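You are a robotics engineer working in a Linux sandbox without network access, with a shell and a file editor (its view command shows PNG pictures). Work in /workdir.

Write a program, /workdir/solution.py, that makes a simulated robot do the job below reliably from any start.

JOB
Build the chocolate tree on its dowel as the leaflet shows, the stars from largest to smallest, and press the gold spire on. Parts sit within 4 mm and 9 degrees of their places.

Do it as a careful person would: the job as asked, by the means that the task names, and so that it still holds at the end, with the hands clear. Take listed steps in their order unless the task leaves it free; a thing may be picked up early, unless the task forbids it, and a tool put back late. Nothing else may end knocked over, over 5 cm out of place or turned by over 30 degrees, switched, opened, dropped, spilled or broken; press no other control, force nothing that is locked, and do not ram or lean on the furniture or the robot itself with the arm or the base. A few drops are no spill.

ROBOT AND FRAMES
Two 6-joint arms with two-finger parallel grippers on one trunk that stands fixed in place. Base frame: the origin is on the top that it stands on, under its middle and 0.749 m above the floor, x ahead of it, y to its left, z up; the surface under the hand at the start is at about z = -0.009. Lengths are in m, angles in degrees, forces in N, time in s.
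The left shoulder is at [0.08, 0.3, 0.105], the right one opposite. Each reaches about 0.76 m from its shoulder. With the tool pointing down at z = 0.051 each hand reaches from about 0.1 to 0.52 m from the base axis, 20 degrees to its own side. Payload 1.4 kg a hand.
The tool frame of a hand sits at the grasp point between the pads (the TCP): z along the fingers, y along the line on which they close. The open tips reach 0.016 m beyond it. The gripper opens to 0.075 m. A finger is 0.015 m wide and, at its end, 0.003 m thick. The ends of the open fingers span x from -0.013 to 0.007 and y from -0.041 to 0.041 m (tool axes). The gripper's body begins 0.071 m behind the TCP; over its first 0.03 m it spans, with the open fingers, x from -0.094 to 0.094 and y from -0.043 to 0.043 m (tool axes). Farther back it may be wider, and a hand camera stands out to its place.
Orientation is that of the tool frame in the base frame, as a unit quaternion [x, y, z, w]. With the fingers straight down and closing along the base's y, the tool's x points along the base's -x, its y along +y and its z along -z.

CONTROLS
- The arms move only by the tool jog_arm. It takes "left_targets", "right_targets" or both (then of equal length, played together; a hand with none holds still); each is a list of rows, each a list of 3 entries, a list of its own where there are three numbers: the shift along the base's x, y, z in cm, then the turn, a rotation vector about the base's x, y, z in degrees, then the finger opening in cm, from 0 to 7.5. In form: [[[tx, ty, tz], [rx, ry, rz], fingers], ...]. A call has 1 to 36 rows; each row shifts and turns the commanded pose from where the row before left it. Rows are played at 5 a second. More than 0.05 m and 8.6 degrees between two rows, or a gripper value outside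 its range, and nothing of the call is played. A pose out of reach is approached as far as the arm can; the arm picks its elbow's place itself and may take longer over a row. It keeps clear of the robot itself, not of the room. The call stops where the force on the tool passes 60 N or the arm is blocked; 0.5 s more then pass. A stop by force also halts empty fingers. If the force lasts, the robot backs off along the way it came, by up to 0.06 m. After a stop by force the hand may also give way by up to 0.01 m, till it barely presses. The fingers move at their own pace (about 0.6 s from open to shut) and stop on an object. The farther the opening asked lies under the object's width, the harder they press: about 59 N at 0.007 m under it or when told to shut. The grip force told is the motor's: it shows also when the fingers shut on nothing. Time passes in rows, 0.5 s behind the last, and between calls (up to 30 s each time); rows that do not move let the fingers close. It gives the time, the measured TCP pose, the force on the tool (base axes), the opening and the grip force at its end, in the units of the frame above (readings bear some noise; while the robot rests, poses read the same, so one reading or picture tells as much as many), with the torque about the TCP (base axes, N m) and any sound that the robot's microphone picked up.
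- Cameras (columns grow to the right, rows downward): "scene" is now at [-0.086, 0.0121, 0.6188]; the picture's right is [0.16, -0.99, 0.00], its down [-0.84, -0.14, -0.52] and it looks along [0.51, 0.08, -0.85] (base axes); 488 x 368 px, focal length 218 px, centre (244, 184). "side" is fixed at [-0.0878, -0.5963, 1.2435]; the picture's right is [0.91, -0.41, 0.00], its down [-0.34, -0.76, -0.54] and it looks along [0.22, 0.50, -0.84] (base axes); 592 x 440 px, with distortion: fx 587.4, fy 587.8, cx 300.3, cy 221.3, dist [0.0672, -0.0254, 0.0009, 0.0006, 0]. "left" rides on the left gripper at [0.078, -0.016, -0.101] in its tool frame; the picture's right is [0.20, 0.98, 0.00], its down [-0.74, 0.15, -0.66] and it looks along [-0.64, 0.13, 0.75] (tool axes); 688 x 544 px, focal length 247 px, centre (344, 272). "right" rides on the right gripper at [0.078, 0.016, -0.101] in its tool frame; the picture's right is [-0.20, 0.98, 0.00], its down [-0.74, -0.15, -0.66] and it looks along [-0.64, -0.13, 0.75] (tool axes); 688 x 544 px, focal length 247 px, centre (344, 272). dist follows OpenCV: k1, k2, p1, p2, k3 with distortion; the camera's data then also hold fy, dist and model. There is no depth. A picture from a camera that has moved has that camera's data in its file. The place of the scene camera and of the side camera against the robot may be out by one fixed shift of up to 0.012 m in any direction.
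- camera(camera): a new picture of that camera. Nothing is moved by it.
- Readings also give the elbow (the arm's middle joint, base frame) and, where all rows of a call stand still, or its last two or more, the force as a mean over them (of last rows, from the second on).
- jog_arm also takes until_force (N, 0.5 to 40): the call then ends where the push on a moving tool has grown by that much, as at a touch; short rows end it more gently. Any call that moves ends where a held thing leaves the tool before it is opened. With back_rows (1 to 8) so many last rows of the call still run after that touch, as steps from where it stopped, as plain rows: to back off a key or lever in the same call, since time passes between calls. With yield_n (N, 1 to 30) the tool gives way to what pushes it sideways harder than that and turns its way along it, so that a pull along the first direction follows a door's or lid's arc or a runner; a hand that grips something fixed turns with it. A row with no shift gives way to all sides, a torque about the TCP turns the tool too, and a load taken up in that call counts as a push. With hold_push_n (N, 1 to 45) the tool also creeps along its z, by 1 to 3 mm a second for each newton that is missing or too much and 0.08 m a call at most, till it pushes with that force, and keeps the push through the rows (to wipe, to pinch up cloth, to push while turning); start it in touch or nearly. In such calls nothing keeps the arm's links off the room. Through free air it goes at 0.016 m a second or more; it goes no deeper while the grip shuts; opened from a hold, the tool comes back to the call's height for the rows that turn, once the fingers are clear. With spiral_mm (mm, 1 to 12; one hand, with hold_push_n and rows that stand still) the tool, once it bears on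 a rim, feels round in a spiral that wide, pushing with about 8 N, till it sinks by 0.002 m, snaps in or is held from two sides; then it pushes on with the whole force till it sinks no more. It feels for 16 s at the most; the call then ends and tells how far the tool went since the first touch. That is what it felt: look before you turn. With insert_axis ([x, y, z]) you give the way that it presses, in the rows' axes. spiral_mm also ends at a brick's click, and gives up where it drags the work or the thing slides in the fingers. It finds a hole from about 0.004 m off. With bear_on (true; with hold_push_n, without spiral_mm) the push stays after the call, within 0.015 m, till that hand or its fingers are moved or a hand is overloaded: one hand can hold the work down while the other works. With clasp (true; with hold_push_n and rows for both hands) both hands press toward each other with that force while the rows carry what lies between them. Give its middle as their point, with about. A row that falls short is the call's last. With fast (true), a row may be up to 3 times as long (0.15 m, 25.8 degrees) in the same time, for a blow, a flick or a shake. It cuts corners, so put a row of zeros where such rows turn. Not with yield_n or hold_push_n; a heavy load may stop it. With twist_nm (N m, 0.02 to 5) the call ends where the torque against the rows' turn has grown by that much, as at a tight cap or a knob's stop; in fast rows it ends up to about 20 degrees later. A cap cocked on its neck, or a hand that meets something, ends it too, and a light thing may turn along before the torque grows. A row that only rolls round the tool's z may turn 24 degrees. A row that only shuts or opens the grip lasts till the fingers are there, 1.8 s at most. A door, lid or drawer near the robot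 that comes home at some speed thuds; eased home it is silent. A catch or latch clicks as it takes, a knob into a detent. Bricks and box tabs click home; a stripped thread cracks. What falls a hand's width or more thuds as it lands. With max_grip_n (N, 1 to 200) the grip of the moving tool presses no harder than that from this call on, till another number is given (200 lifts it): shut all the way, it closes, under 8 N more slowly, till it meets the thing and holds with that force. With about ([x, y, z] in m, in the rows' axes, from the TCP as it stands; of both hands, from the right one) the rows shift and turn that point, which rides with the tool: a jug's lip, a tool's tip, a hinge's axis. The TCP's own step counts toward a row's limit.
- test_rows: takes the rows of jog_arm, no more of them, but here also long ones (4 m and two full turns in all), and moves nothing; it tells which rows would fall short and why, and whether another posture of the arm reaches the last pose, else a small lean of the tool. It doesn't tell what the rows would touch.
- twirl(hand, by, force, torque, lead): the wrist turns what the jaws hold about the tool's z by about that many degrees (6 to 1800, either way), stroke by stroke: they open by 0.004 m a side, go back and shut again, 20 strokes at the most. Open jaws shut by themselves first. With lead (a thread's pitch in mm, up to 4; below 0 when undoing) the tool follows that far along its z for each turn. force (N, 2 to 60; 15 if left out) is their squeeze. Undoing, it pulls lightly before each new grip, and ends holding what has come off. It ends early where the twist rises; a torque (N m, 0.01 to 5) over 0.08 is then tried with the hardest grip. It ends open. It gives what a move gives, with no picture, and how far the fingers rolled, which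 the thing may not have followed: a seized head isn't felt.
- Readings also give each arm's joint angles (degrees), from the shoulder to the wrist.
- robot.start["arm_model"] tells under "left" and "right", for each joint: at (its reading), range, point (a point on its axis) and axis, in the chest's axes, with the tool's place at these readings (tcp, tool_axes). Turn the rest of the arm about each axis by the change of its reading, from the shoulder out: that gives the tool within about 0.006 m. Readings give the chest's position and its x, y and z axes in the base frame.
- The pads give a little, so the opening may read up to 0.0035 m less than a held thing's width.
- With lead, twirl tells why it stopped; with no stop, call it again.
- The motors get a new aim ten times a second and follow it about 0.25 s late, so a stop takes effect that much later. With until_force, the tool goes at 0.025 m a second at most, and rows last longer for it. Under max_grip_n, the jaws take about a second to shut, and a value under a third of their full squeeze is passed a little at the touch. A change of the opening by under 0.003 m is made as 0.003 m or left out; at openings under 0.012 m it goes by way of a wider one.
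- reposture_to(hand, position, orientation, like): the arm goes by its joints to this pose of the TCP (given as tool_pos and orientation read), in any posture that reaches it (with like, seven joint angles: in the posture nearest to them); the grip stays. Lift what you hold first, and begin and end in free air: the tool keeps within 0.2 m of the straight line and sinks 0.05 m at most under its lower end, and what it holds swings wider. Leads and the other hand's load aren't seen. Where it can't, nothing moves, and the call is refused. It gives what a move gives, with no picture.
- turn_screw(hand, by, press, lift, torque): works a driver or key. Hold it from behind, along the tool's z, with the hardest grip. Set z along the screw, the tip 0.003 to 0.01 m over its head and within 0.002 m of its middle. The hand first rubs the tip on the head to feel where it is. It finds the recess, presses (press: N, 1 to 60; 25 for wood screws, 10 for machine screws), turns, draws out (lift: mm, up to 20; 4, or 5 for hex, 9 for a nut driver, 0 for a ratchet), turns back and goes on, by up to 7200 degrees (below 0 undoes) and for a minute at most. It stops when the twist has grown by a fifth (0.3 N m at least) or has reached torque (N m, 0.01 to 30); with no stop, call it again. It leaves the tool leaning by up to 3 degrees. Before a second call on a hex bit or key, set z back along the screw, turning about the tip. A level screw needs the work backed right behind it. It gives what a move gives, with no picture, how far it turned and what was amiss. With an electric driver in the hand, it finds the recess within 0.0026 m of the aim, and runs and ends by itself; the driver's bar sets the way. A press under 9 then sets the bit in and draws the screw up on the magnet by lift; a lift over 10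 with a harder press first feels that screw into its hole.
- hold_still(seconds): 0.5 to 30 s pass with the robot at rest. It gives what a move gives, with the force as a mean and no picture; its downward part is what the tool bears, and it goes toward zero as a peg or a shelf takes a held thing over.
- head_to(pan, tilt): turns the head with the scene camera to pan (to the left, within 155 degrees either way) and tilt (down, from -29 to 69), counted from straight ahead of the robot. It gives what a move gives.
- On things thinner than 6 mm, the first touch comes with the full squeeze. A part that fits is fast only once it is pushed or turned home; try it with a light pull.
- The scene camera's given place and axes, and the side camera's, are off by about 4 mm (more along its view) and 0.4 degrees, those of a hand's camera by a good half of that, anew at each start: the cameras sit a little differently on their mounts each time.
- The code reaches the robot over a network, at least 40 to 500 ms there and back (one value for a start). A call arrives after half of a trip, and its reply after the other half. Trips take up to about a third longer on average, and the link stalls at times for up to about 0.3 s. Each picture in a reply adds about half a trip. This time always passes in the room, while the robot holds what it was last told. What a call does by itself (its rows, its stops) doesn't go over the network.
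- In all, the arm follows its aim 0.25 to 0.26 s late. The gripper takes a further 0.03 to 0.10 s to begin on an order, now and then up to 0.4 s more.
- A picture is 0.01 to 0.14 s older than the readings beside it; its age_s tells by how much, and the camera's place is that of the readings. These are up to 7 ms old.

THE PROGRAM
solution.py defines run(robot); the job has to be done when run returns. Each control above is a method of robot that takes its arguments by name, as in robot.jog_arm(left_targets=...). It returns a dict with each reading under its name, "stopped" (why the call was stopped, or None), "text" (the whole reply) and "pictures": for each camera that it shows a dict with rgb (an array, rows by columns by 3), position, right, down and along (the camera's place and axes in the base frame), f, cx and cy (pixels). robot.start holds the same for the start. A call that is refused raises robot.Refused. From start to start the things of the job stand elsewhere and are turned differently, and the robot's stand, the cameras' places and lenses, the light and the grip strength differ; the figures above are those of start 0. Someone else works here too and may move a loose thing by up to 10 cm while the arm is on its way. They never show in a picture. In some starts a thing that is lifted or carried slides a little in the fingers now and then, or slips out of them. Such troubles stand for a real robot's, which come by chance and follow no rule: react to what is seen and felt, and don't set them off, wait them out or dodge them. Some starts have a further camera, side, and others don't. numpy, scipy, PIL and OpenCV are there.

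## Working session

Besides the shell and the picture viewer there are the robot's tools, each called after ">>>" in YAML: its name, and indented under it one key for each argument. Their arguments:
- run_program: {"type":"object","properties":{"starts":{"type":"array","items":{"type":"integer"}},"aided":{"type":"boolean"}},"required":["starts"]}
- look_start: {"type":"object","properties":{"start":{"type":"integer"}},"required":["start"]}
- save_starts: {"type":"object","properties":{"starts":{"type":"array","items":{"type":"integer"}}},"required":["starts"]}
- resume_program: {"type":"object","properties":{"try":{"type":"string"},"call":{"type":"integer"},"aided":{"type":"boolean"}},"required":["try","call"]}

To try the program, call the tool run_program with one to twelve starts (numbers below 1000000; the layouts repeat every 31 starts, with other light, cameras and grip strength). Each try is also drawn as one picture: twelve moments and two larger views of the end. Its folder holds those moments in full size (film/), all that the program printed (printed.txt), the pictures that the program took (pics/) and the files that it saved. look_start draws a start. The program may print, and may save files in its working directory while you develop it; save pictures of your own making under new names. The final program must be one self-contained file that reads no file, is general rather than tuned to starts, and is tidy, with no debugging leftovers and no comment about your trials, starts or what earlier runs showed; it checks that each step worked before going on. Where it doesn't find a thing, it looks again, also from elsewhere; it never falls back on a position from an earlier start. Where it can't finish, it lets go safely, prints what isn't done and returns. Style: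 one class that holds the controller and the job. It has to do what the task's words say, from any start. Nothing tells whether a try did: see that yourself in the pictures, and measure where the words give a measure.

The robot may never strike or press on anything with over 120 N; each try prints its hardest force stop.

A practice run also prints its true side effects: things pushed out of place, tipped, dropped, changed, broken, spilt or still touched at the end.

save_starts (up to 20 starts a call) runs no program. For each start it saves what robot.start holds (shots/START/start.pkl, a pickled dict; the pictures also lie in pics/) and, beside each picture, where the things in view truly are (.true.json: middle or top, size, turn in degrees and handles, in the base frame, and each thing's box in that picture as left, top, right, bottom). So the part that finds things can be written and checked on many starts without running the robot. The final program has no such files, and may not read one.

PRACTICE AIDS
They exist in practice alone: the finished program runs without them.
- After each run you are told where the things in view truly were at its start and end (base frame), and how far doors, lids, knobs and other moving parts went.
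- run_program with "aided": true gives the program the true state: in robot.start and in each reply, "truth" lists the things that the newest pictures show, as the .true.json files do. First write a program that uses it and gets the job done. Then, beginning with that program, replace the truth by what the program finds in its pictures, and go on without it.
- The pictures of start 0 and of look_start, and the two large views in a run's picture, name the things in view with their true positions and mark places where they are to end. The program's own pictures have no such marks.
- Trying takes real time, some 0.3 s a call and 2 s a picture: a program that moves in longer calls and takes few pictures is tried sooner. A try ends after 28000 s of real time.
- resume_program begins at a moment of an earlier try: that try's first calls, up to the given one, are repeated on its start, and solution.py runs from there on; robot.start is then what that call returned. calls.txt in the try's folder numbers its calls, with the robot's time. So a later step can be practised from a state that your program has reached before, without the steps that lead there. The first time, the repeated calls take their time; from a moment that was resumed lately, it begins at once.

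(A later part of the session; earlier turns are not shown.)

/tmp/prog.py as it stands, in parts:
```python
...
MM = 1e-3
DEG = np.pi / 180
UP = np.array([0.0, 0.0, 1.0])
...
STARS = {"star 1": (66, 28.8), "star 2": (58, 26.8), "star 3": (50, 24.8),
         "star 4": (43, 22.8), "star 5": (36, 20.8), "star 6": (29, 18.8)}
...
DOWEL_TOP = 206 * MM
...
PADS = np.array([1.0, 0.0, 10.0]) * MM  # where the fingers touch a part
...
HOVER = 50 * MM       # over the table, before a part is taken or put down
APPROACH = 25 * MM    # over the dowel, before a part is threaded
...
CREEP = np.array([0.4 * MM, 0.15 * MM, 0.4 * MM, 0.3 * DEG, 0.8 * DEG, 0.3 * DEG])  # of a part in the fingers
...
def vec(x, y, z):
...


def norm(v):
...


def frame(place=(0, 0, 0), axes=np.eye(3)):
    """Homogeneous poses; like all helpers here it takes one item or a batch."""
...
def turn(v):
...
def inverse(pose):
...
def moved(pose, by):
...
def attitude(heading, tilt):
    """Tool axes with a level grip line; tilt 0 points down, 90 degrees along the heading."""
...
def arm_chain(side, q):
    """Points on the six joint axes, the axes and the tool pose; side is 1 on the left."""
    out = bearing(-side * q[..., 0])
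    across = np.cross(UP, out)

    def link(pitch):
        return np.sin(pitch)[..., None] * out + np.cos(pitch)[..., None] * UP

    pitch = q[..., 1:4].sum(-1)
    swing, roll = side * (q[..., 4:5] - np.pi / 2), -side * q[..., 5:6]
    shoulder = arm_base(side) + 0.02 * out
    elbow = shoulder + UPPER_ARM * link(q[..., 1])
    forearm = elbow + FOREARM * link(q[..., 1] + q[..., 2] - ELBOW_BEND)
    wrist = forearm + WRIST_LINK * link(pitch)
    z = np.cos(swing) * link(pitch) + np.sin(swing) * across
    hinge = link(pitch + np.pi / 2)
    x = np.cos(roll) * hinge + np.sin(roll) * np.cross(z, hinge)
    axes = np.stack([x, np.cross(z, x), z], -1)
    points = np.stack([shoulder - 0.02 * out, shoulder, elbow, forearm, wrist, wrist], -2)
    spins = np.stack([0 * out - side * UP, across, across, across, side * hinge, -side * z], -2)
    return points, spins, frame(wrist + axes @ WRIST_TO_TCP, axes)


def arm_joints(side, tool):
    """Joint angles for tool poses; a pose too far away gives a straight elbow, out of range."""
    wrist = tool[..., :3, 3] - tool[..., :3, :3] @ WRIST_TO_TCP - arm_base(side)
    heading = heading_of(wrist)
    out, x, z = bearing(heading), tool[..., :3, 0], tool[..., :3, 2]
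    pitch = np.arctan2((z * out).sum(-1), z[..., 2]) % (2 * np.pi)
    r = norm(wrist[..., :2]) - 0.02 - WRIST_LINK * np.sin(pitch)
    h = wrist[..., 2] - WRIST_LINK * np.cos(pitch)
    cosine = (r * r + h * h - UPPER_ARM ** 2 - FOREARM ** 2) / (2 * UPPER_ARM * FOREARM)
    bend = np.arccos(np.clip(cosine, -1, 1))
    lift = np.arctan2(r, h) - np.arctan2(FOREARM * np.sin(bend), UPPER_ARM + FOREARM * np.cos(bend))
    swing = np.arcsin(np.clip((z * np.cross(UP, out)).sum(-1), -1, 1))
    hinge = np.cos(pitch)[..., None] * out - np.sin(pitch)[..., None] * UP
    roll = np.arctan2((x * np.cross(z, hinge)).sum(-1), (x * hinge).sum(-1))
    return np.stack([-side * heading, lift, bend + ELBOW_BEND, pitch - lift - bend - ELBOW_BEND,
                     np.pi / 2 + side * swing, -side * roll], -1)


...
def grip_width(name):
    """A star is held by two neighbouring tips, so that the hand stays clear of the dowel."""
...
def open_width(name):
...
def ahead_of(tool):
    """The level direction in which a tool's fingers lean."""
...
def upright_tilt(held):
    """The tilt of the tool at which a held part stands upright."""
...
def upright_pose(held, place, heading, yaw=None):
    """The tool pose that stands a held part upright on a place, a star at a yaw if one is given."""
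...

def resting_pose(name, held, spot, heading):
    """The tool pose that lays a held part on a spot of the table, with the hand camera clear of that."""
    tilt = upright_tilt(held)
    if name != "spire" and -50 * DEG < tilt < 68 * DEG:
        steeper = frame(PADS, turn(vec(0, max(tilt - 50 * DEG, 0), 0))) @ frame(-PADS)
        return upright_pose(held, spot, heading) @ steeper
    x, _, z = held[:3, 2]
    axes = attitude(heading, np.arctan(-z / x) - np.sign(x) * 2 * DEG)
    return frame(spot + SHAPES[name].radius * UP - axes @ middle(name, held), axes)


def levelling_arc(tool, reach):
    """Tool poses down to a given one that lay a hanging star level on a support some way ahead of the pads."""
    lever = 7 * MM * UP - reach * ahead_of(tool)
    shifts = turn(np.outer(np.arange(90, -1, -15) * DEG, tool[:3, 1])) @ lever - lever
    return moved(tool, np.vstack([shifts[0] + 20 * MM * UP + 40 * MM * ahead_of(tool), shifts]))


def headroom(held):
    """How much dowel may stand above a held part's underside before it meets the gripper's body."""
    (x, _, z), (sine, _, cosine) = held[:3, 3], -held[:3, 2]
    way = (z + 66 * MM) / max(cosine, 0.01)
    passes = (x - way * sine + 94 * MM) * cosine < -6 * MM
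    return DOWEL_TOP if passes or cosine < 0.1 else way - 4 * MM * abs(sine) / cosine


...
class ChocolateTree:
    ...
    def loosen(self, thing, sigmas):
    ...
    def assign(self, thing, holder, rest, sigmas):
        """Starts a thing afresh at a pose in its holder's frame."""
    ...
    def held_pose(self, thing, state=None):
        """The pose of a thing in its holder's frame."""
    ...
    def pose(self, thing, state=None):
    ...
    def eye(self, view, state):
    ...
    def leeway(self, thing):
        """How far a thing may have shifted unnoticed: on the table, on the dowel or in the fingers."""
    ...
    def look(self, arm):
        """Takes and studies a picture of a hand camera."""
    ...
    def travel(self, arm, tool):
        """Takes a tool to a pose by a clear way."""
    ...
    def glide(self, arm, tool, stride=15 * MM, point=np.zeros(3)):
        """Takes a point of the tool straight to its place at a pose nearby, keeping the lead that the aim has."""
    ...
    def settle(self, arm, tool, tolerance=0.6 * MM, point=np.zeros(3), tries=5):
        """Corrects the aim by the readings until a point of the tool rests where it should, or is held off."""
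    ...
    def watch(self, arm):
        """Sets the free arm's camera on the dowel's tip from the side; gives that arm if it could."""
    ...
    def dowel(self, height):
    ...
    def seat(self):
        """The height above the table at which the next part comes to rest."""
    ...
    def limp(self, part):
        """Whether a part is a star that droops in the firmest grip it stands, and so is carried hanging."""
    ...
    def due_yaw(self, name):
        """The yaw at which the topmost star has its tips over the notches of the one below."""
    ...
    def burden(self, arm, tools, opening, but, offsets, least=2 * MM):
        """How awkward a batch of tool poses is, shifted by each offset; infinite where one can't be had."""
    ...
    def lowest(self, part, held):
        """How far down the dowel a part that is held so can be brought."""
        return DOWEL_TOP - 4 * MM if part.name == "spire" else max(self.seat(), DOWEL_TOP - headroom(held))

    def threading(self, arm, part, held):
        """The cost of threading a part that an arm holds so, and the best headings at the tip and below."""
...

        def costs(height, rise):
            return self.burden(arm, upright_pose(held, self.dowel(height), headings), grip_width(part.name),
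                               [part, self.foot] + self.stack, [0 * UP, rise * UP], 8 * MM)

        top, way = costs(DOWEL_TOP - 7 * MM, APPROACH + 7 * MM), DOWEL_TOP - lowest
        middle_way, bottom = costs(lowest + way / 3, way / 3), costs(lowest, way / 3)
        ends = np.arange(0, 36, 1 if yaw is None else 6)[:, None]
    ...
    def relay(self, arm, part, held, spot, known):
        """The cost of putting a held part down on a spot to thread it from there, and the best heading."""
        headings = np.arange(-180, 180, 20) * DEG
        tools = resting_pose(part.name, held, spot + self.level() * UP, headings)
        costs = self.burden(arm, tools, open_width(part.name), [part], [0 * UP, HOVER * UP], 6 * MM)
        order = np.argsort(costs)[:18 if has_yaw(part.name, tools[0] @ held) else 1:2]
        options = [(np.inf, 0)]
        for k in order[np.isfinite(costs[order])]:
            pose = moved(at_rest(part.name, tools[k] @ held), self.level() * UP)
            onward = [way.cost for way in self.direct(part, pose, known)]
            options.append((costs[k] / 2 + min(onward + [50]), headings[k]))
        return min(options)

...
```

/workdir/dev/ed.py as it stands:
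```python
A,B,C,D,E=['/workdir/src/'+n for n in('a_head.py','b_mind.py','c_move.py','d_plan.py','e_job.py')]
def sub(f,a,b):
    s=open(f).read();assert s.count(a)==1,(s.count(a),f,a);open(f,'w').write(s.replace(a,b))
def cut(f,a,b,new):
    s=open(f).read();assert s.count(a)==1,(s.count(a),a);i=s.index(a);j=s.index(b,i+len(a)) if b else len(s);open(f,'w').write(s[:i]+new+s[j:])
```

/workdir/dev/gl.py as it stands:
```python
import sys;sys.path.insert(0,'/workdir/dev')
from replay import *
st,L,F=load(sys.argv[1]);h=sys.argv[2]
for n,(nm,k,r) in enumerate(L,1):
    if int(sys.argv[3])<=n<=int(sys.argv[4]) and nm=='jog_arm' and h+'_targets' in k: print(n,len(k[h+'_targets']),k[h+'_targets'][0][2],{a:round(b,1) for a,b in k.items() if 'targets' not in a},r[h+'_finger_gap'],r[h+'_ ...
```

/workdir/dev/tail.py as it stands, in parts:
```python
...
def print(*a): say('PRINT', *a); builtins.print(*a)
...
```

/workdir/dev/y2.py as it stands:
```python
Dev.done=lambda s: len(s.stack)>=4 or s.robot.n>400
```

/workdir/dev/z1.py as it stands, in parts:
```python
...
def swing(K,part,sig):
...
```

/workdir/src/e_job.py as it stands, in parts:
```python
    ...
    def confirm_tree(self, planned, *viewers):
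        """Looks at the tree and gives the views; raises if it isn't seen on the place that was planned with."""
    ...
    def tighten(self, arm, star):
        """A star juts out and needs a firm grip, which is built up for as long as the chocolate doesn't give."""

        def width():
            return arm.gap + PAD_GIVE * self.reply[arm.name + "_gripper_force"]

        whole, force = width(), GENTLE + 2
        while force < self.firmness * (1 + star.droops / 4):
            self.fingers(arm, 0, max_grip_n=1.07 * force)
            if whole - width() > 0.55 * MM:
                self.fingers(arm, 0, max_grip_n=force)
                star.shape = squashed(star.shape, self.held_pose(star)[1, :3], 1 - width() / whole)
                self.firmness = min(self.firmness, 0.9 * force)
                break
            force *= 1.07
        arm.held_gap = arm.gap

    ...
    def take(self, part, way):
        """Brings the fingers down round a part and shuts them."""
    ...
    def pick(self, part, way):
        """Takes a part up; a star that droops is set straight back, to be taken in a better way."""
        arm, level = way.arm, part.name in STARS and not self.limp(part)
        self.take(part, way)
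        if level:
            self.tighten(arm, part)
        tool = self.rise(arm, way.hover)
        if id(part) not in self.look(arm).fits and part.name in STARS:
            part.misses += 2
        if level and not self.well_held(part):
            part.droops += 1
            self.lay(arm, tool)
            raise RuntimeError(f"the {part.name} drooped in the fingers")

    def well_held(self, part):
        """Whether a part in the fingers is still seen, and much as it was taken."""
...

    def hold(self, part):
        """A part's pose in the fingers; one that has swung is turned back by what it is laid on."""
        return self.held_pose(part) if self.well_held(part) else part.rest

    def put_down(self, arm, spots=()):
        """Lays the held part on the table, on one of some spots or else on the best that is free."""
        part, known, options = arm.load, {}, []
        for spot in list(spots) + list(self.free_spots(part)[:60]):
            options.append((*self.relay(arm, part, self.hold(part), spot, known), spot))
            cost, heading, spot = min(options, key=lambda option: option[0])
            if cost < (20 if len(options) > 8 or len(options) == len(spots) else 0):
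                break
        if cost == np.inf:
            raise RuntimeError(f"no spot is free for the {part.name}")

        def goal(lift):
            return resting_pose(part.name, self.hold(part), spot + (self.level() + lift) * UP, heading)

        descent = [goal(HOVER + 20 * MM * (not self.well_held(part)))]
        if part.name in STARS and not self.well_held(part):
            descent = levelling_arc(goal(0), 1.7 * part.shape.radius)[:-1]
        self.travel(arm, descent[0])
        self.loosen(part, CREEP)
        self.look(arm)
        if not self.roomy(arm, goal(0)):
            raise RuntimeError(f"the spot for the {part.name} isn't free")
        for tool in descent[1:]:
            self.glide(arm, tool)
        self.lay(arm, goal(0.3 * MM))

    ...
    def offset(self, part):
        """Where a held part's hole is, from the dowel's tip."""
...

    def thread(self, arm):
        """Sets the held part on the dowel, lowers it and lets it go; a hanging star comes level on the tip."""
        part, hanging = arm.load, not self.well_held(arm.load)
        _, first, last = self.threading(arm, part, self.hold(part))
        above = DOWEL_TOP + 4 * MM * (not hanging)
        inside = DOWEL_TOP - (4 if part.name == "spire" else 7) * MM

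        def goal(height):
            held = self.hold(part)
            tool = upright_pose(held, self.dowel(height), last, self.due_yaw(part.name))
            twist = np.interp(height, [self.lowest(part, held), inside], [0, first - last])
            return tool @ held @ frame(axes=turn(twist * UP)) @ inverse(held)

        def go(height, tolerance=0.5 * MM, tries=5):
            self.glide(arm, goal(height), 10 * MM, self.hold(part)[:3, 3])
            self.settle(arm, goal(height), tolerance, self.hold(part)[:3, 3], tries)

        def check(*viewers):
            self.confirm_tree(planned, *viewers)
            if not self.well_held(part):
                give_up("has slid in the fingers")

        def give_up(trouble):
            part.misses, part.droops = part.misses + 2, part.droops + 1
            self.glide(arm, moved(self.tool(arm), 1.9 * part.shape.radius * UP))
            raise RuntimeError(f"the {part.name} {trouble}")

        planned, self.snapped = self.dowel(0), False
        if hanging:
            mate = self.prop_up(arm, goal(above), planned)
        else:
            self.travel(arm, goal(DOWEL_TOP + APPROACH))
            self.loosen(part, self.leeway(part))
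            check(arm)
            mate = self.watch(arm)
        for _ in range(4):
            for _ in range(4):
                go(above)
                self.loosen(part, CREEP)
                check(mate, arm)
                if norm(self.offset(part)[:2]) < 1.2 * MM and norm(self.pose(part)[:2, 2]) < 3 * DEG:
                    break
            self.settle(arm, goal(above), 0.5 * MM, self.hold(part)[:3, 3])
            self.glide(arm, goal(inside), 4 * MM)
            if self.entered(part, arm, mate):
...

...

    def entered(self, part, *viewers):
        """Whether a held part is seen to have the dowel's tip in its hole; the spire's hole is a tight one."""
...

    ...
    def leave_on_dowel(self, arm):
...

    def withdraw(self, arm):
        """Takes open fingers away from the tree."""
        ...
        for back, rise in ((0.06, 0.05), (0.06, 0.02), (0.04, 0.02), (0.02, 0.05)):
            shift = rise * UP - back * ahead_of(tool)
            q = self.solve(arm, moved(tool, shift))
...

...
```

```bash
cd /workdir/dev; python - <<'E'
from ed import *
cut(A,'def levelling_arc(','def headroom','''def arc_start(tool, reach):
    """From a tool pose to where its levelling arc begins: the star hangs a little beyond the support."""
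    return (reach + 13 * MM) * UP + (reach + 47 * MM) * ahead_of(tool)


def levelling_arc(tool, reach):
    """Tool poses down to a given one that lay a hanging star level on a support some way ahead of the pads."""
    lever = 7 * MM * UP - reach * ahead_of(tool)
    shifts = turn(np.outer(np.arange(90, -1, -15) * DEG, tool[:3, 1])) @ lever - lever
    return moved(tool, np.vstack([arc_start(tool, reach), shifts]))


''')
sub(A,'''        steeper = frame(PADS, turn(vec(0, max(tilt - 50 * DEG, 0), 0))) @ frame(-PADS)
        return upright_pose(held, spot, heading) @ steeper
''','''        return upright_pose(held, spot, heading) @ swing(max(tilt - 50 * DEG, 0))
''')
sub(A,'''def resting_pose(''','''def swing(angle):
    """A turn about the line between the pads."""
    return frame(PADS, turn(vec(0, angle, 0))) @ frame(-PADS)


def resting_pose(''')
s=open(A).read()
s=s.replace('swing, roll = side * (q[..., 4:5]','sway, roll = side * (q[..., 4:5]').replace('z = np.cos(swing) * link(pitch) + np.sin(swing) * across','z = np.cos(sway) * link(pitch) + np.sin(sway) * across').replace('    swing = np.arcsin(','    sway = np.arcsin(').replace('np.pi / 2 + side * swing,','np.pi / 2 + side * sway,')
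open(A,'w').write(s)
sub(D,'''        def costs(height, rise):
            return self.burden(arm, upright_pose(held, self.dowel(height), headings), grip_width(part.name),
                               [part, self.foot] + self.stack, [0 * UP, rise * UP], 8 * MM)

        top, way = costs(DOWEL_TOP - 7 * MM, APPROACH + 7 * MM), DOWEL_TOP - lowest
''','''        def costs(height, rise, hanging=False):
            tools = upright_pose(held, self.dowel(height), headings)
            offsets = [0 * UP, rise * UP] + [arc_start(tools, 0.866 * part.shape.radius)] * hanging
            return self.burden(arm, tools, grip_width(part.name), [part, self.foot] + self.stack, offsets, 8 * MM)

        top, way = costs(DOWEL_TOP - 7 * MM, APPROACH + 7 * MM, self.limp(part)), DOWEL_TOP - lowest
''')
sub(D,'''        costs = self.burden(arm, tools, open_width(part.name), [part], [0 * UP, HOVER * UP], 6 * MM)
''','''        hanging = self.limp(part) or part is arm.load and self.hangs(part)
        offsets = [0 * UP, HOVER * UP] + [arc_start(tools, 1.7 * part.shape.radius)] * hanging
        costs = self.burden(arm, tools, open_width(part.name), [part], offsets, 6 * MM)
''')
sub(E,'''    def hold(self, part):''','''    def hangs(self, part):
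        return part.name in STARS and not self.well_held(part)

    def hold(self, part):''')
sub(E,'''        if part.name in STARS and not self.well_held(part):
            descent''','''        if self.hangs(part):
            descent''')
cut(E,'    def thread(self, arm):','    def entered(','''    def thread(self, arm):
        """Sets the held part on the dowel, lowers it and lets it go."""
        part, self.snapped = arm.load, False
        _, first, last = self.threading(arm, part, self.hold(part))

        def goal(height):
            held = self.hold(part)
            tool = upright_pose(held, self.dowel(height), last, self.due_yaw(part.name))
            twist = np.interp(height, [self.lowest(part, held), entry_height(part.name)], [0, first - last])
            return tool @ held @ frame(axes=turn(twist * UP)) @ inverse(held)

        if not (self.draw_on if self.hangs(part) else self.set_on)(arm, goal):
            part.misses, part.droops = part.misses + 2, part.droops + 1
            self.withdraw(arm, 15 * MM, part.shape.radius * np.array([(0, 1.7), (1, 1.3), (1.9, 0)]))
            raise RuntimeError(f"the {part.name} didn't go onto the dowel")
        self.assign(part, arm, self.held_pose(part), CREEP)
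        lowest = max(self.seat() + 1.5 * MM, self.lowest(part, self.hold(part)))
        now = DOWEL_TOP + self.offset(part)[2]
        for height in np.linspace(now, lowest, int(max(now - lowest, 0) / (30 * MM)) + 2)[1:]:
            self.bring(arm, goal(height), 1.2 * MM, 2)
            if DOWEL_TOP + self.offset(part)[2] > height + 5 * MM:
                break
        self.leave_on_dowel(arm)

    def bring(self, arm, tool, tolerance=0.5 * MM, tries=5):
        """Takes the tool to a pose nearby, with the hole of its load going straight."""
        hole = self.hold(arm.load)[:3, 3]
        self.glide(arm, tool, 10 * MM, hole)
        self.settle(arm, tool, tolerance, hole, tries)

    def set_on(self, arm, goal):
        """Brings a part's hole down over the dowel's tip, watched from two sides; tells whether it is on."""
        part, planned, above = arm.load, self.dowel(0), DOWEL_TOP + 4 * MM
        self.travel(arm, goal(DOWEL_TOP + APPROACH))
        self.loosen(part, self.leeway(part))
        self.confirm_tree(planned, arm)
        if not self.well_held(part):
            return False
        mate = self.watch(arm)
        for _ in range(4):
            for _ in range(4):
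                self.bring(arm, goal(above))
                self.loosen(part, CREEP)
                self.confirm_tree(planned, mate, arm)
                if not self.well_held(part):
                    return False
                if norm(self.offset(part)[:2]) < 1.2 * MM and norm(self.pose(part)[:2, 2]) < 3 * DEG:
                    break
            self.settle(arm, goal(above), 0.5 * MM, self.hold(part)[:3, 3])
            self.glide(arm, goal(entry_height(part.name)), 4 * MM)
            if self.entered(part, arm, mate):
                return True
            self.loosen(part, self.leeway(part) / 2)
        return False

    def draw_on(self, arm, goal):
        """Lays a hanging star level on the dowel's tip and draws its hole over that; tells whether it is on."""
        star, planned, tool, short = arm.load, self.dowel(0), goal(DOWEL_TOP), 9 * MM
        descent = levelling_arc(moved(tool, short * ahead_of(tool)), 0.866 * star.shape.radius - short)
        self.travel(arm, descent[0])
        self.confirm_tree(planned, arm)
        for tool in moved(descent[1:], self.dowel(0) - planned):
            self.glide(arm, tool, 8 * MM)
        self.assign(star, arm, star.rest, self.leeway(star) * [1, 1, 1, 0, 0, 0])
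        pivot = np.r_[np.cross(np.eye(3), star.rest[:3, 3] - PADS).T, np.eye(3)]
        for count in range(5):
            ways = pivot * ([1, 6, 1] if count else [5, 5, 5]) * DEG
            self.cov[star.error.at, star.error.at] += ways @ ways.T
            if self.entered(star, arm):
                held = self.held_pose(star)
                self.assign(star, arm, swing(upright_tilt(star.rest) - upright_tilt(held)) @ held, CREEP)
                return True
            if star.misses:
                break
            tool = moved(self.tool(arm), -self.offset(star) * [1, 1, 0] - (-1) ** count * MM * ahead_of(tool))
            self.glide(arm, tool, 3 * MM)
            self.settle(arm, tool, tries=2)
        return False

''')
cut(E,'    def withdraw(self, arm):','            shift = rise','''    def withdraw(self, arm, lift=3 * MM, ways=((0.06, 0.05), (0.06, 0.02), (0.04, 0.02), (0.02, 0.05))):
        """Lifts a hand a little and takes it away from the tree, by the first free one of some ways back and up."""
        self.glide(arm, moved(self.tool(arm), lift * UP))
        tool = self.tool(arm)
        for back, rise in ways:
''')
sub(A,'def headroom(','''def entry_height(name):
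    """The height at which a part has the dowel's tip safely in its hole."""
    return DOWEL_TOP - (4 if name == "spire" else 7) * MM


def headroom(''')
sub(D,'return DOWEL_TOP - 4 * MM if part.name == "spire" else','return entry_height("spire") if part.name == "spire" else')
E
python - <<'E'
from common import *
h=inverse(frame(axes=attitude(0.3,0.6)))
print(upright_tilt(h),upright_tilt(swing(0.1)@h))
E
cd /workdir; echo 'Dev.done=lambda s: len(s.stack)>=8 or s.robot.n>700' > dev/y2.py; python dev/res.py 049_start227 101 dev/y2.py
```

```text
0.6 0.7
```

>>> resume_program:
  try: "049_start227"
  call: 101
  aided: true

```text
start 227: the program ran to its end; ended at 1419 s after 656 calls; force stops 0; side effects: none; picture: runs/058_start227/film.png
truly, at the start (base frame, m): marble tree foot middle [0.331, -0.218, 0.094], turned -97.0 degrees; chocolate trunk middle [0.42, 0.149, 0.004], turned -50.0 degrees; chocolate star middle [0.229, -0.629, -0.003], turned 15.0 degrees; white chocolate ring middle [0.144, -0.009, -0.002], turned 158.0 degrees; chocolate star middle [0.136, -0.125, -0.003], turned 146.0 degrees; white chocolate ring middle [0.35, -0.348, -0.002], turned 3.0 degrees; chocolate star middle [0.279, 0.145, -0.003], turned -87.0 degrees; white chocolate ring middle [0.274, -0.442, -0.002], turned -172.0 degrees; chocolate star middle [0.366, -0.431, -0.003], turned -18.0 degrees; white chocolate ring middle [0.484, -0.263, -0.002], turned -126.0 degrees; chocolate star middle [0.378, -0.061, -0.003], turned -152.0 degrees; white chocolate ring middle [0.531, 0.077, -0.002], turned 1.0 degrees; chocolate star middle [0.116, -0.436, -0.003], turned -90.0 degrees; gold spire middle [0.564, -0.343, 0.005], turned 105.0 degrees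; chocolate tree leaflet middle [0.678, 0.019, 0.124], turned -96.0 degrees
truly, at the end (base frame, m): marble tree foot middle [0.332, -0.217, 0.094], turned -97.0 degrees; chocolate trunk middle [0.332, -0.218, 0.028], turned -87.0 degrees; chocolate star middle [0.411, -0.366, 0.004], turned 27.0 degrees; white chocolate ring middle [0.144, -0.009, -0.002], turned 158.0 degrees; chocolate star middle [0.136, -0.125, -0.003], turned 146.0 degrees; white chocolate ring middle [0.352, -0.32, -0.002], turned 16.0 degrees; chocolate star middle [0.279, 0.145, -0.003], turned -87.0 degrees; white chocolate ring middle [0.274, -0.442, -0.002], turned -172.0 degrees; chocolate star middle [0.367, -0.451, -0.003], turned -48.0 degrees; white chocolate ring middle [0.484, -0.263, -0.002], turned -126.0 degrees; chocolate star middle [0.378, -0.061, -0.003], turned -152.0 degrees; white chocolate ring middle [0.531, 0.077, -0.002], turned 1.0 degrees; gold spire middle [0.564, -0.343, 0.005], turned 105.0 degrees
Trouble: the star 1 drooped in the fingers.
Trouble: the star 1 didn't go onto the dowel.
Trouble: the star 1 slipped out of the fingers.
Trouble: the star 1 can't be found.
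Trouble: the star 1 can't be found.
Trouble: the star 1 can't be found.
Trouble: the star 1 can't be found.
Trouble: the star 1 can't be found.
Trouble: the star 1 can't be found.
Trouble: the star 1 can't be found.
Trouble: the star 1 can't be found.
Trouble: the star 1 can't be found.
Trouble: the star 1 can't be found.
Not done: these parts aren't on the tree: star 1, ring, star 2, ring, star 3, ring, star 4, ring, star 5, ring, star 6, spire
stack 1 snapped False calls 654 pics 153 clock 1419.2 cpu 145
```

```bash
cd /workdir; sed -n 9,28p runs/058_start227/dev.txt | cut -c1-190
```

```text
PLAN 41 t199 star 1 right h283 a40 cost 0.2  [ 21.4 -61.6]
  look 44 r confirm fits 1 known 15 | star 1 q0.91 n353 [-14.3  14.7  -1. ] tilt0 yaw-0
  look 47 r confirm fits 1 known 15 | star 1 q0.90 n284 [-14.3  14.7  -1. ] tilt0 yaw-0
  grasp 57 True 67.4 5.9
  look 62 r pick fits 0 known 15 | star 1 MISS [-12.3   9.6  21. ] tilt24 yaw0 | foot MISS [-14.4  16.3  -1. ] tilt0
  look 66 r draw_on fits 5 known 15 | star 1 MISS [23.6 51.3 51.1] tilt81 yaw2 | foot q0.91 n60 [-14.5  16.3  -0.9] tilt0
  look 74 r entered fits 8 known 15 | star 1 q0.79 n219 [-12.   17.4  -2.1] tilt2 yaw1 | foot q0.96 n254 [-14.4  16.2  -0.9] tilt0 | off [ 9.6  4.  -0.2] true [7. 3. 1.]
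  look 78 r entered fits 9 known 15 | star 1 q0.77 n217 [-11.   17.9  -2. ] tilt3 yaw-0 | foot q0.94 n249 [-14.4  16.2  -0.9] tilt0 | off [ 0.5  0.5 -1.1] true [-3. -1. -0.]
  look 80 r entered fits 9 known 15 | star 1 q0.78 n220 [-10.6  18.1  -2.2] tilt3 yaw-0 | foot q0.93 n250 [-14.4  16.2  -0.9] tilt0 | off [ 0.9  0.7 -1.3] true [-3. -1. -0.]
  look 82 r entered fits 10 known 15 | star 1 q0.78 n223 [-11.1  18.4  -2.6] tilt2 yaw1 | foot q0.93 n249 [-14.5  16.2  -0.9] tilt0 | off [-0.4 -1.  -0.7] true [-4. -3.  1.]
  look 86 r entered fits 10 known 15 | star 1 q0.74 n222 [-11.3  18.1  -1.6] tilt3 yaw0 | foot q0.92 n250 [-14.5  16.3  -0.9] tilt0 | off [-0.5 -0.2 -0.7] true [-4. -2. -0.]
PRINT Trouble: the star 1 didn't go onto the dowel.
   ! 90 stopped in row 11 (right hand): the held thing left the tool; the commanded pose is now the measured one ['heard: thud']
  FORGET 90 star 1
PRINT Trouble: the star 1 slipped out of the fingers.
  look 93 r survey fits 6 known 14
  FORGET 96 ring
  FORGET 96 star 4
  look 96 r survey fits 8 known 13
  look 99 r survey fits 8 known 13
```

```bash
cd /workdir/dev; python - <<'E'
from ed import *
cut(E,'        for count in range(5):\n            ways = pivot','    def entered(','''        for count, short in enumerate(np.arange(4, -7, -1.5) * MM):
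            ways = pivot * ([1, 6, 1] if count else [5, 5, 5]) * DEG
            self.cov[star.error.at, star.error.at] += ways @ ways.T
            if id(star) in self.look(arm).fits and self.offset(star)[2] < -4.5 * MM:
                held = inverse(self.tool(arm)) @ moved(self.pose(star), self.offset(star) * [-1, -1, 0])
                self.assign(star, arm, swing(upright_tilt(star.rest) - upright_tilt(held)) @ held, CREEP)
                return True
            tool = moved(self.tool(arm), short * ahead_of(tool) - self.offset(star) * [1, 1, 0])
            self.glide(arm, tool, 2 * MM)
            self.settle(arm, tool, tries=3)
        return False

''')
E
cd /workdir; echo 'Dev.done=lambda s: len(s.stack)>=8 or s.robot.n>500 or "star 1" in s.toppled and s.stray is None and len(s.stack)<2' > dev/y2.py; python dev/res.py 049_start227 101 dev/y2.py
```

```text
(no output)
```

>>> resume_program:
  try: "049_start227"
  call: 101
  aided: true

```text
start 227: the program ran to its end; ended at 216 s after 57 calls; force stops 0; side effects: none; picture: runs/059_start227/film.png
truly, at the start (base frame, m): marble tree foot middle [0.331, -0.218, 0.094], turned -97.0 degrees; chocolate trunk middle [0.42, 0.149, 0.004], turned -50.0 degrees; chocolate star middle [0.229, -0.629, -0.003], turned 15.0 degrees; white chocolate ring middle [0.144, -0.009, -0.002], turned 158.0 degrees; chocolate star middle [0.136, -0.125, -0.003], turned 146.0 degrees; white chocolate ring middle [0.35, -0.348, -0.002], turned 3.0 degrees; chocolate star middle [0.279, 0.145, -0.003], turned -87.0 degrees; white chocolate ring middle [0.274, -0.442, -0.002], turned -172.0 degrees; chocolate star middle [0.366, -0.431, -0.003], turned -18.0 degrees; white chocolate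 ring middle [0.484, -0.263, -0.002], turned -126.0 degrees; chocolate star middle [0.378, -0.061, -0.003], turned -152.0 degrees; white chocolate ring middle [0.531, 0.077, -0.002], turned 1.0 degrees; chocolate star middle [0.116, -0.436, -0.003], turned -90.0 degrees; gold spire middle [0.564, -0.343, 0.005], turned 105.0 degrees; chocolate tree leaflet middle [0.678, 0.019, 0.124], turned -96.0 degrees
truly, at the end (base frame, m): marble tree foot middle [0.332, -0.218, 0.094], turned -97.0 degrees; chocolate trunk middle [0.332, -0.218, 0.028], turned -87.0 degrees; chocolate star middle [0.229, -0.631, -0.003], turned 13.0 degrees; white chocolate ring middle [0.144, -0.009, -0.002], turned 158.0 degrees; chocolate star middle [0.136, -0.125, -0.003], turned 146.0 degrees; white chocolate ring middle [0.35, -0.348, -0.002], turned 3.0 degrees; chocolate star middle [0.279, 0.145, -0.003], turned -87.0 degrees; white chocolate ring middle [0.274, -0.442, -0.002], turned -172.0 degrees; chocolate star middle [0.366, -0.431, -0.003], turned -18.0 degrees; white chocolate ring middle [0.484, -0.263, -0.002], turned -126.0 degrees; chocolate star middle [0.378, -0.061, -0.003], turned -152.0 degrees; white chocolate ring middle [0.531, 0.077, -0.002], turned 1.0 degrees; gold spire middle [0.564, -0.343, 0.005], turned 105.0 degrees
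Trouble: the star 1 drooped in the fingers.
Trouble: the star 1 slipped out of the fingers.
Not done: these parts aren't on the tree: star 1, ring, star 2, ring, star 3, ring, star 4, ring, star 5, ring, star 6, spire
stack 1 snapped False calls 55 pics 6 clock 216.1 cpu 1
```

```bash
cd /workdir; cat runs/059_start227/dev.txt | cut -c1-190; cd dev; python gl.py 059 right 8 56 | cut -c1-150
```

```text
PLAN 3 t160 star 1 right h285 a40 cost 0.2  [ 21.3 -61.4]
  look 6 r confirm fits 1 known 15 | star 1 q0.91 n351 [-15.9  15.   -0.9] tilt0 yaw-0
  look 10 r confirm fits 1 known 15 | star 1 q0.91 n276 [-16.   15.   -0.9] tilt0 yaw-0
  grasp 15 True 68.3 8.5
  tight 21 67.2 9.1 11.797164090000004
  look 26 r pick fits 0 known 15 | star 1 MISS [-13.7  10.4  21.8] tilt23 yaw1 | foot MISS [-14.9  15.6  -0.9] tilt0
  look 33 r confirm fits 1 known 15 | star 1 q0.93 n320 [-15.2  14.1  -0.9] tilt0 yaw-1
PRINT Trouble: the star 1 drooped in the fingers.
PLAN 38 t196 star 1 right h283 a40 cost 0.2  [ 21.4 -61.7]
  look 41 r confirm fits 1 known 15 | star 1 q0.90 n354 [-15.2  14.   -0.9] tilt0 yaw-0
  look 45 r confirm fits 1 known 15 | star 1 q0.90 n285 [-15.1  14.1  -0.9] tilt0 yaw-0
  grasp 49 True 67.4 7.0
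   ! 53 stopped in row 7 (right hand): the held thing left the tool; the commanded pose is now the measured one []
  FORGET 53 star 1
PRINT Trouble: the star 1 slipped out of the fingers.
PRINT Not done: these parts aren't on the tree: star 1, ring, star 2, ring, star 3, ring, star 4, ring, star 5, ring, star 6, spire
8 1 7.5 {} 0.0747 0.1 167.2 [0.2157, -0.5664, 0.0202] [0.7, -2.4, 1.1] 
9 1 7.5 {} 0.0747 0.1 168.1 [0.217, -0.5662, 0.0208] [-1.7, 0.0, -2.5] 
11 1 7.5 {} 0.0747 0.0 169.4 [0.2165, -0.5673, 0.0221] [-1.0, 1.2, -3.2] 
12 4 7.5 {} 0.0747 0.0 170.9 [0.2158, -0.5668, 0.0087] [0.3, -0.3, 2.2] 
13 1 7.5 {} 0.0747 0.1 171.8 [0.2165, -0.5667, 0.0069] [0.3, 0.6, 2.4] 
14 2 0 {'max_grip_n': 8} 0.0683 8.4 173.4 [0.2165, -0.5677, 0.0061] [-2.8, 2.8, 1.1] 
15 2 0 {} 0.0683 8.5 174.5 [0.2165, -0.5677, 0.0061] [-2.2, 3.3, 0.2] 
16 2 0 {'max_grip_n': 10.7} 0.0683 8.6 175.6 [0.2165, -0.5677, 0.0061] [-0.9, 3.4, 0.0] 
17 2 0 {'max_grip_n': 11.4} 0.0683 8.7 176.7 [0.2165, -0.5677, 0.0061] [-2.5, 3.0, 0.6] 
18 2 0 {'max_grip_n': 12.3} 0.0683 8.2 177.8 [0.2165, -0.5677, 0.0061] [-2.5, 3.4, 1.3] 
19 2 0 {'max_grip_n': 13.1} 0.0683 8.5 178.9 [0.2165, -0.5677, 0.0061] [-1.5, 2.5, 0.6] 
20 2 0 {'max_grip_n': 14.0} 0.0672 8.6 180.1 [0.2169, -0.5667, 0.0064] [2.3, -1.6, 0.2] 
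21 2 0 {'max_grip_n': 13.1} 0.0672 9.1 181.2 [0.2169, -0.5667, 0.0064] [1.6, -3.0, 0.2] 
25 7 0 {} 0.0672 8.5 183.9 [0.2165, -0.5647, 0.0535] [0.3, -0.1, -3.7] 
27 6 0 {} 0.0672 8.8 186.2 [0.2171, -0.567, 0.0143] [-0.7, -0.1, 2.0] 
28 1 0 {} 0.0672 8.9 187.2 [0.2162, -0.5676, 0.0096] [0.5, 0.3, 2.0] 
29 1 0 {} 0.0672 8.5 188.1 [0.2163, -0.568, 0.0081] [1.1, 0.8, 3.2] 
30 1 0 {} 0.0672 8.5 189.0 [0.2166, -0.5686, 0.0079] [1.4, 0.2, 4.1] 
31 2 7.5 {} 0.075 0.1 190.1 [0.2151, -0.5671, 0.0056] [3.7, -1.6, 1.3] 
32 5 7.5 {} 0.075 0.0 191.8 [0.2155, -0.5693, 0.0354] [0.7, -0.3, -2.2] 
35 12 7.5 {} 0.075 0.1 195.6 [0.1935, -0.4777, 0.2898] [1.0, 1.1, -3.1] 
40 12 7.5 {} 0.075 0.1 199.6 [0.2192, -0.5739, 0.0559] [-1.6, 1.0, 0.6] 
42 5 7.5 {} 0.075 0.1 201.8 [0.2178, -0.5722, 0.0211] [0.2, -0.9, 3.1] 
43 1 7.5 {} 0.075 0.1 202.7 [0.2181, -0.5728, 0.019] [-2.4, 2.2, 1.8] 
44 1 7.5 {} 0.075 0.0 203.6 [0.2195, -0.5733, 0.0202] [-2.1, 2.4, -0.3] 
46 4 7.5 {} 0.075 0.0 205.6 [0.2184, -0.5741, 0.0079] [-0.1, 0.2, 2.6] 
47 1 7.5 {} 0.075 0.1 206.5 [0.2192, -0.5738, 0.0054] [-1.0, 2.1, 6.2] 
48 2 0 {'max_grip_n': 8} 0.0674 6.7 208.2 [0.2191, -0.5741, 0.0055] [-1.4, 1.2, 3.4] 
49 2 0 {} 0.0674 7.0 209.3 [0.2191, -0.5741, 0.0055] [-0.7, 0.5, 3.3] 
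53 7 0 {} 0.0481 0.1 212.6 [0.22, -0.5752, 0.053] [0.8, -0.1, 0.1] stopped in row 7 (right hand): the held thing left the tool; the commanded pose 
55 12 0 {} 0.0002 0.1 216.1 [0.1949, -0.4768, 0.2892] [1.9, 0.7, -2.7] 
```

```bash
cd /workdir/dev; python - <<'E'
from ed import *
sub(E,'while force < self.firmness * (1 + star.droops / 4):','while force < self.firmness * (1 if self.limp(star) else 1 + star.droops / 4):')
cut(E,'        arm, level = way.arm,','            part.droops += 1','''        arm, star = way.arm, part.name in STARS
        self.take(part, way)
        if star:
            self.tighten(arm, part)
        tool = self.rise(arm, way.hover)
        if id(part) not in self.look(arm).fits and star:
            part.misses += 2
        if self.hangs(part) and not self.limp(part):
''')
E
cd /workdir; echo 'Dev.done=lambda s: len(s.stack)>=8 or s.robot.n>500' > dev/y2.py; python dev/res.py 049_start227 101 dev/y2.py
```

```text
(no output)
```

>>> resume_program:
  try: "049_start227"
  call: 101
  aided: true

```text
start 227: the program ran to its end; ended at 816 s after 515 calls; force stops 0; side effects: none; picture: runs/060_start227/film.png
truly, at the start (base frame, m): marble tree foot middle [0.331, -0.218, 0.094], turned -97.0 degrees; chocolate trunk middle [0.42, 0.149, 0.004], turned -50.0 degrees; chocolate star middle [0.229, -0.629, -0.003], turned 15.0 degrees; white chocolate ring middle [0.144, -0.009, -0.002], turned 158.0 degrees; chocolate star middle [0.136, -0.125, -0.003], turned 146.0 degrees; white chocolate ring middle [0.35, -0.348, -0.002], turned 3.0 degrees; chocolate star middle [0.279, 0.145, -0.003], turned -87.0 degrees; white chocolate ring middle [0.274, -0.442, -0.002], turned -172.0 degrees; chocolate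 star middle [0.366, -0.431, -0.003], turned -18.0 degrees; white chocolate ring middle [0.484, -0.263, -0.002], turned -126.0 degrees; chocolate star middle [0.378, -0.061, -0.003], turned -152.0 degrees; white chocolate ring middle [0.531, 0.077, -0.002], turned 1.0 degrees; chocolate star middle [0.116, -0.436, -0.003], turned -90.0 degrees; gold spire middle [0.564, -0.343, 0.005], turned 105.0 degrees; chocolate tree leaflet middle [0.678, 0.019, 0.124], turned -96.0 degrees
truly, at the end (base frame, m): marble tree foot middle [0.333, -0.212, 0.094], turned -97.0 degrees; chocolate trunk middle [0.333, -0.212, 0.028], turned -87.0 degrees; chocolate star middle [0.333, -0.212, 0.047], turned 123.0 degrees; white chocolate ring middle [0.144, -0.009, -0.002], turned 158.0 degrees; chocolate star middle [0.332, -0.212, 0.073], turned -147.0 degrees; white chocolate ring middle [0.332, -0.212, 0.06], turned 10.0 degrees; chocolate star middle [0.332, -0.212, 0.099], turned -117.0 degrees; white chocolate ring middle [0.332, -0.212, 0.112], turned -122.0 degrees; chocolate star middle [0.333, -0.212, 0.125], turned 33.0 degrees; white chocolate ring middle [0.333, -0.212, 0.086], turned -136.0 degrees; chocolate star middle [0.378, -0.061, -0.003], turned -152.0 degrees; white chocolate ring middle [0.531, 0.077, -0.002], turned 1.0 degrees; gold spire middle [0.564, -0.343, 0.005], turned 105.0 degrees
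Trouble: the star 1 drooped in the fingers.
Trouble: the star 2 slipped out of the fingers.
Trouble: the ring isn't where it was.
Not done: these parts aren't on the tree: ring, star 5, ring, star 6, spire
stack 8 snapped False calls 513 pics 86 clock 816.4 cpu 26
```

```bash
cd /workdir; grep -v -e confirm -e survey -e ' ring ' runs/060_start227/dev.txt | sed 's/fits [0-9]* known [0-9]*//' | cut -c1-150 | head -70
```

```text
PLAN 3 t160 star 1 right h285 a40 cost 0.2  [ 21.3 -61.4]
  grasp 18 True 68.3 8.1
  tight 24 67.2 8.5 11.797164090000004
  look 29 r pick  | star 1 MISS [-13.4   9.4  22.2] tilt25 yaw1 | foot MISS [-14.9  15.6  -1. ] tilt0
PRINT Trouble: the star 1 drooped in the fingers.
PLAN 40 t198 star 1 right h284 a40 cost 0.2  [ 21.4 -61.5]
  grasp 56 True 67.2 7.0
  tight 60 66.2 10.0 10.304100000000002
  look 65 r pick  | star 1 MISS [-12.1   9.8  21.2] tilt23 yaw1 | foot MISS [-14.7  16.   -1. ] tilt0
  look 69 r draw_on  | star 1 MISS [19.5 48.8 51.3] tilt76 yaw3 | foot q0.93 n61 [-14.7  16.   -0.9] tilt0
  look 77 r draw_on  | star 1 q0.74 n214 [-11.4  17.4  -1.9] tilt3 yaw0 | foot q0.90 n257 [-14.8  16.   -0.9] tilt0
  look 80 r draw_on  | star 1 q0.76 n214 [-10.9  18.2  -1.8] tilt9 yaw-0 | foot q0.91 n254 [-13.8  15.9  -0.9] tilt0
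  look 98 r leave_on_dowel  | foot q0.74 n237 [-12.6  16.7  -0.6] tilt0 | star 1 q0.75 n238 [-13.2  16.8  -1. ] tilt0 yaw0
  grasp 120 True 27.4 6.9
PLAN 168 t368 star 2 left h236 a45 cost 0.6  [ 12.1 -11.1]
  grasp 181 True 59.1 8.8
  tight 182 59.1 8.8 10.304100000000002
  look 187 l pick  | star 2 q0.61 n192 [-16.2  14.1   0.6] tilt4 yaw-0 | foot q0.95 n249 [-15.1  15.4   0.4] tilt0
  look 190 l set_on  | star 2 q0.78 n178 [-14.6   8.1  24.7] tilt25 yaw-3 | foot q0.90 n159 [-15.1  15.3   0.9] tilt0
  look 199 r set_on  | star 2 MISS [-17.6  12.3   3.9] tilt5 yaw-5 | foot q0.92 n140 [-15.1  15.3   0.8] tilt0
  look 200 l set_on  | star 2 MISS [-18.4  12.5   4.7] tilt5 yaw-5 | foot q0.91 n171 [-15.1  15.3   0.9] tilt0
  look 207 r set_on  | star 2 q0.67 n280 [-18.2  13.1   1.1] tilt7 yaw-1 | foot q0.87 n139 [-15.1  15.3   0.9] tilt0
  look 208 l set_on  | star 2 MISS [-18.5  12.3   0.9] tilt7 yaw-1 | foot q0.96 n160 [-15.1  15.3   0.9] tilt0
  look 215 r set_on  | star 2 q0.63 n271 [-19.3  11.2  -0.1] tilt2 yaw1 | foot q0.91 n139 [-15.1  15.3   0.9] tilt0
  look 216 l set_on  | star 2 MISS [-18.8  11.3   0.2] tilt2 yaw1 | foot q0.95 n175 [-15.1  15.3   1. ] tilt0
  look 221 r set_on  | star 2 q0.68 n270 [-17.   11.    0.2] tilt4 yaw2 | foot q0.94 n139 [-15.1  15.3   1. ] tilt0
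  look 222 l set_on  | star 2 q0.63 n196 [-16.2  11.6   0.5] tilt4 yaw2 | foot q0.95 n174 [-15.1  15.3   1.1] tilt0
  look 229 l entered  | star 2 q0.82 n214 [-17.   14.5   2. ] tilt7 yaw-1 | foot q0.94 n168 [-14.8  15.3   1.1] tilt0 | off [ -2.5  -0.2 -11.1] true [
  look 230 r entered  | star 2 q0.66 n163 [-17.7  15.3   1.5] tilt7 yaw-2 | foot q0.91 n119 [-15.   15.4   1.1] tilt0 | off [ -3.2   0.6 -11.5] true [
  look 237 r set_on  | star 2 q0.67 n156 [-15.6  14.7   1.1] tilt11 yaw-2 | foot q0.89 n119 [-18.3   9.5   1.1] tilt0
  look 238 l set_on  | star 2 q0.74 n129 [-16.4  14.    1. ] tilt11 yaw-2 | foot q0.94 n171 [-14.4  15.2   1.1] tilt0
   ! 239 stopped in row 5 (left hand): the held thing left the tool; the commanded pose is now the measured one ['heard: thud']
  FORGET 239 star 2
PRINT Trouble: the star 2 slipped out of the fingers.
  look 245 l inspect 
  grasp 268 True 59.1 8.7
  look 275 l leave_on_dowel  | foot q0.92 n207 [-15.   13.1   1.2] tilt0 | star 2 q0.69 n208 [-14.   13.2   0.9] tilt0 yaw-0
  FORGET 287 ring
  FORGET 296 star 4
  grasp 305 True 27.1 10.3
PLAN 351 t602 star 3 right h63 a35 cost 0.0  [26.4 16.1]
  grasp 367 True 52.4 8.7
  tight 368 52.4 8.9 10.304100000000002
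  look 373 r pick  | star 3 q0.90 n170 [-14.   16.5   1.1] tilt1 yaw0 | foot MISS [-14.5  14.9   1.2] tilt0
  look 376 r set_on  | star 3 q0.78 n168 [-12.4  17.1   0.5] tilt1 yaw0 | foot q0.84 n155 [-14.6  14.9   1.2] tilt0
  look 382 l set_on  | star 3 q0.84 n177 [-13.5  16.    1.4] tilt1 yaw-0 | foot q0.99 n113 [-14.8  14.8   1.3] tilt0
  look 383 r set_on  | star 3 q0.80 n169 [-13.6  15.8   1.2] tilt1 yaw-0 | foot q0.86 n149 [-14.9  14.8   1.2] tilt0
  look 388 l set_on  | star 3 q0.84 n115 [-14.3  15.7   0.8] tilt0 yaw-0 | foot q0.99 n113 [-14.9  14.8   1.3] tilt0
  look 389 r set_on  | star 3 q0.73 n169 [-14.3  15.7   0.6] tilt0 yaw-0 | foot q0.90 n147 [-14.9  14.8   1.3] tilt0
  look 392 r entered  | star 3 q0.86 n166 [-13.5  16.1   0.8] tilt0 yaw0 | foot q0.87 n139 [-14.8  14.8   1.3] tilt0 | off [ 0.3  0.3 -5.5] true [-1. 
  look 393 l entered  | star 3 q0.75 n98 [-13.6  16.    0.9] tilt0 yaw0 | foot q1.00 n100 [-14.9  14.8   1.3] tilt0 | off [ 0.4  0.3 -5.4] true [-1. -
  look 405 r leave_on_dowel  | foot q0.83 n239 [-14.7  15.1   1.3] tilt0 | star 3 q0.75 n225 [-14.   15.2   1. ] tilt0 yaw-0
  grasp 426 True 27.1 10.3
PLAN 464 t750 star 4 right h312 a35 cost 0.1  [ 35.1 -41.7]
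  grasp 479 True 45.5 7.1
  tight 480 45.5 7.6 10.304100000000002
  look 485 r pick  | star 4 q0.91 n143 [-14.   13.6   0.8] tilt0 yaw-0 | foot MISS [-14.6  15.3   1.4] tilt0
  look 488 r set_on  | star 4 q0.83 n144 [-12.2  15.    0.1] tilt1 yaw-0 | foot q0.93 n132 [-14.7  15.3   1.4] tilt0
  look 494 l set_on  | star 4 q0.80 n88 [-14.5  14.3   0.9] tilt0 yaw0 | foot q0.97 n84 [-14.7  15.2   1.4] tilt0
  look 495 r set_on  | star 4 q0.76 n147 [-14.2  14.8   0.9] tilt0 yaw0 | foot q0.97 n135 [-14.8  15.1   1.5] tilt0
  look 498 l set_on  | star 4 q0.83 n85 [-15.1  14.8   1.4] tilt0 yaw-0 | foot q0.96 n86 [-14.8  15.1   1.5] tilt0
  look 499 r set_on  | star 4 q0.76 n144 [-14.8  15.1   1.4] tilt0 yaw-0 | foot q0.94 n131 [-14.8  15.1   1.5] tilt0
  look 501 r entered  | star 4 q0.80 n144 [-14.1  15.3   0.9] tilt0 yaw-0 | foot q0.93 n134 [-15.   15.1   1.5] tilt0 | off [ 0.9 -0.7 -7.6] true [ 0.
  look 502 l entered  | star 4 q0.56 n152 [-14.4  15.3   0.9] tilt0 yaw-0 | foot q1.00 n68 [-14.9  15.    1.5] tilt0 | off [ 0.5 -0.7 -7.6] true [ 0. 
  look 509 r leave_on_dowel  | foot q0.92 n201 [-14.5  15.    1.5] tilt0 | star 4 q0.80 n160 [-14.6  15.2   1.3] tilt0 yaw0
PRINT Not done: these parts aren't on the tree: ring, star 5, ring, star 6, spire
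```

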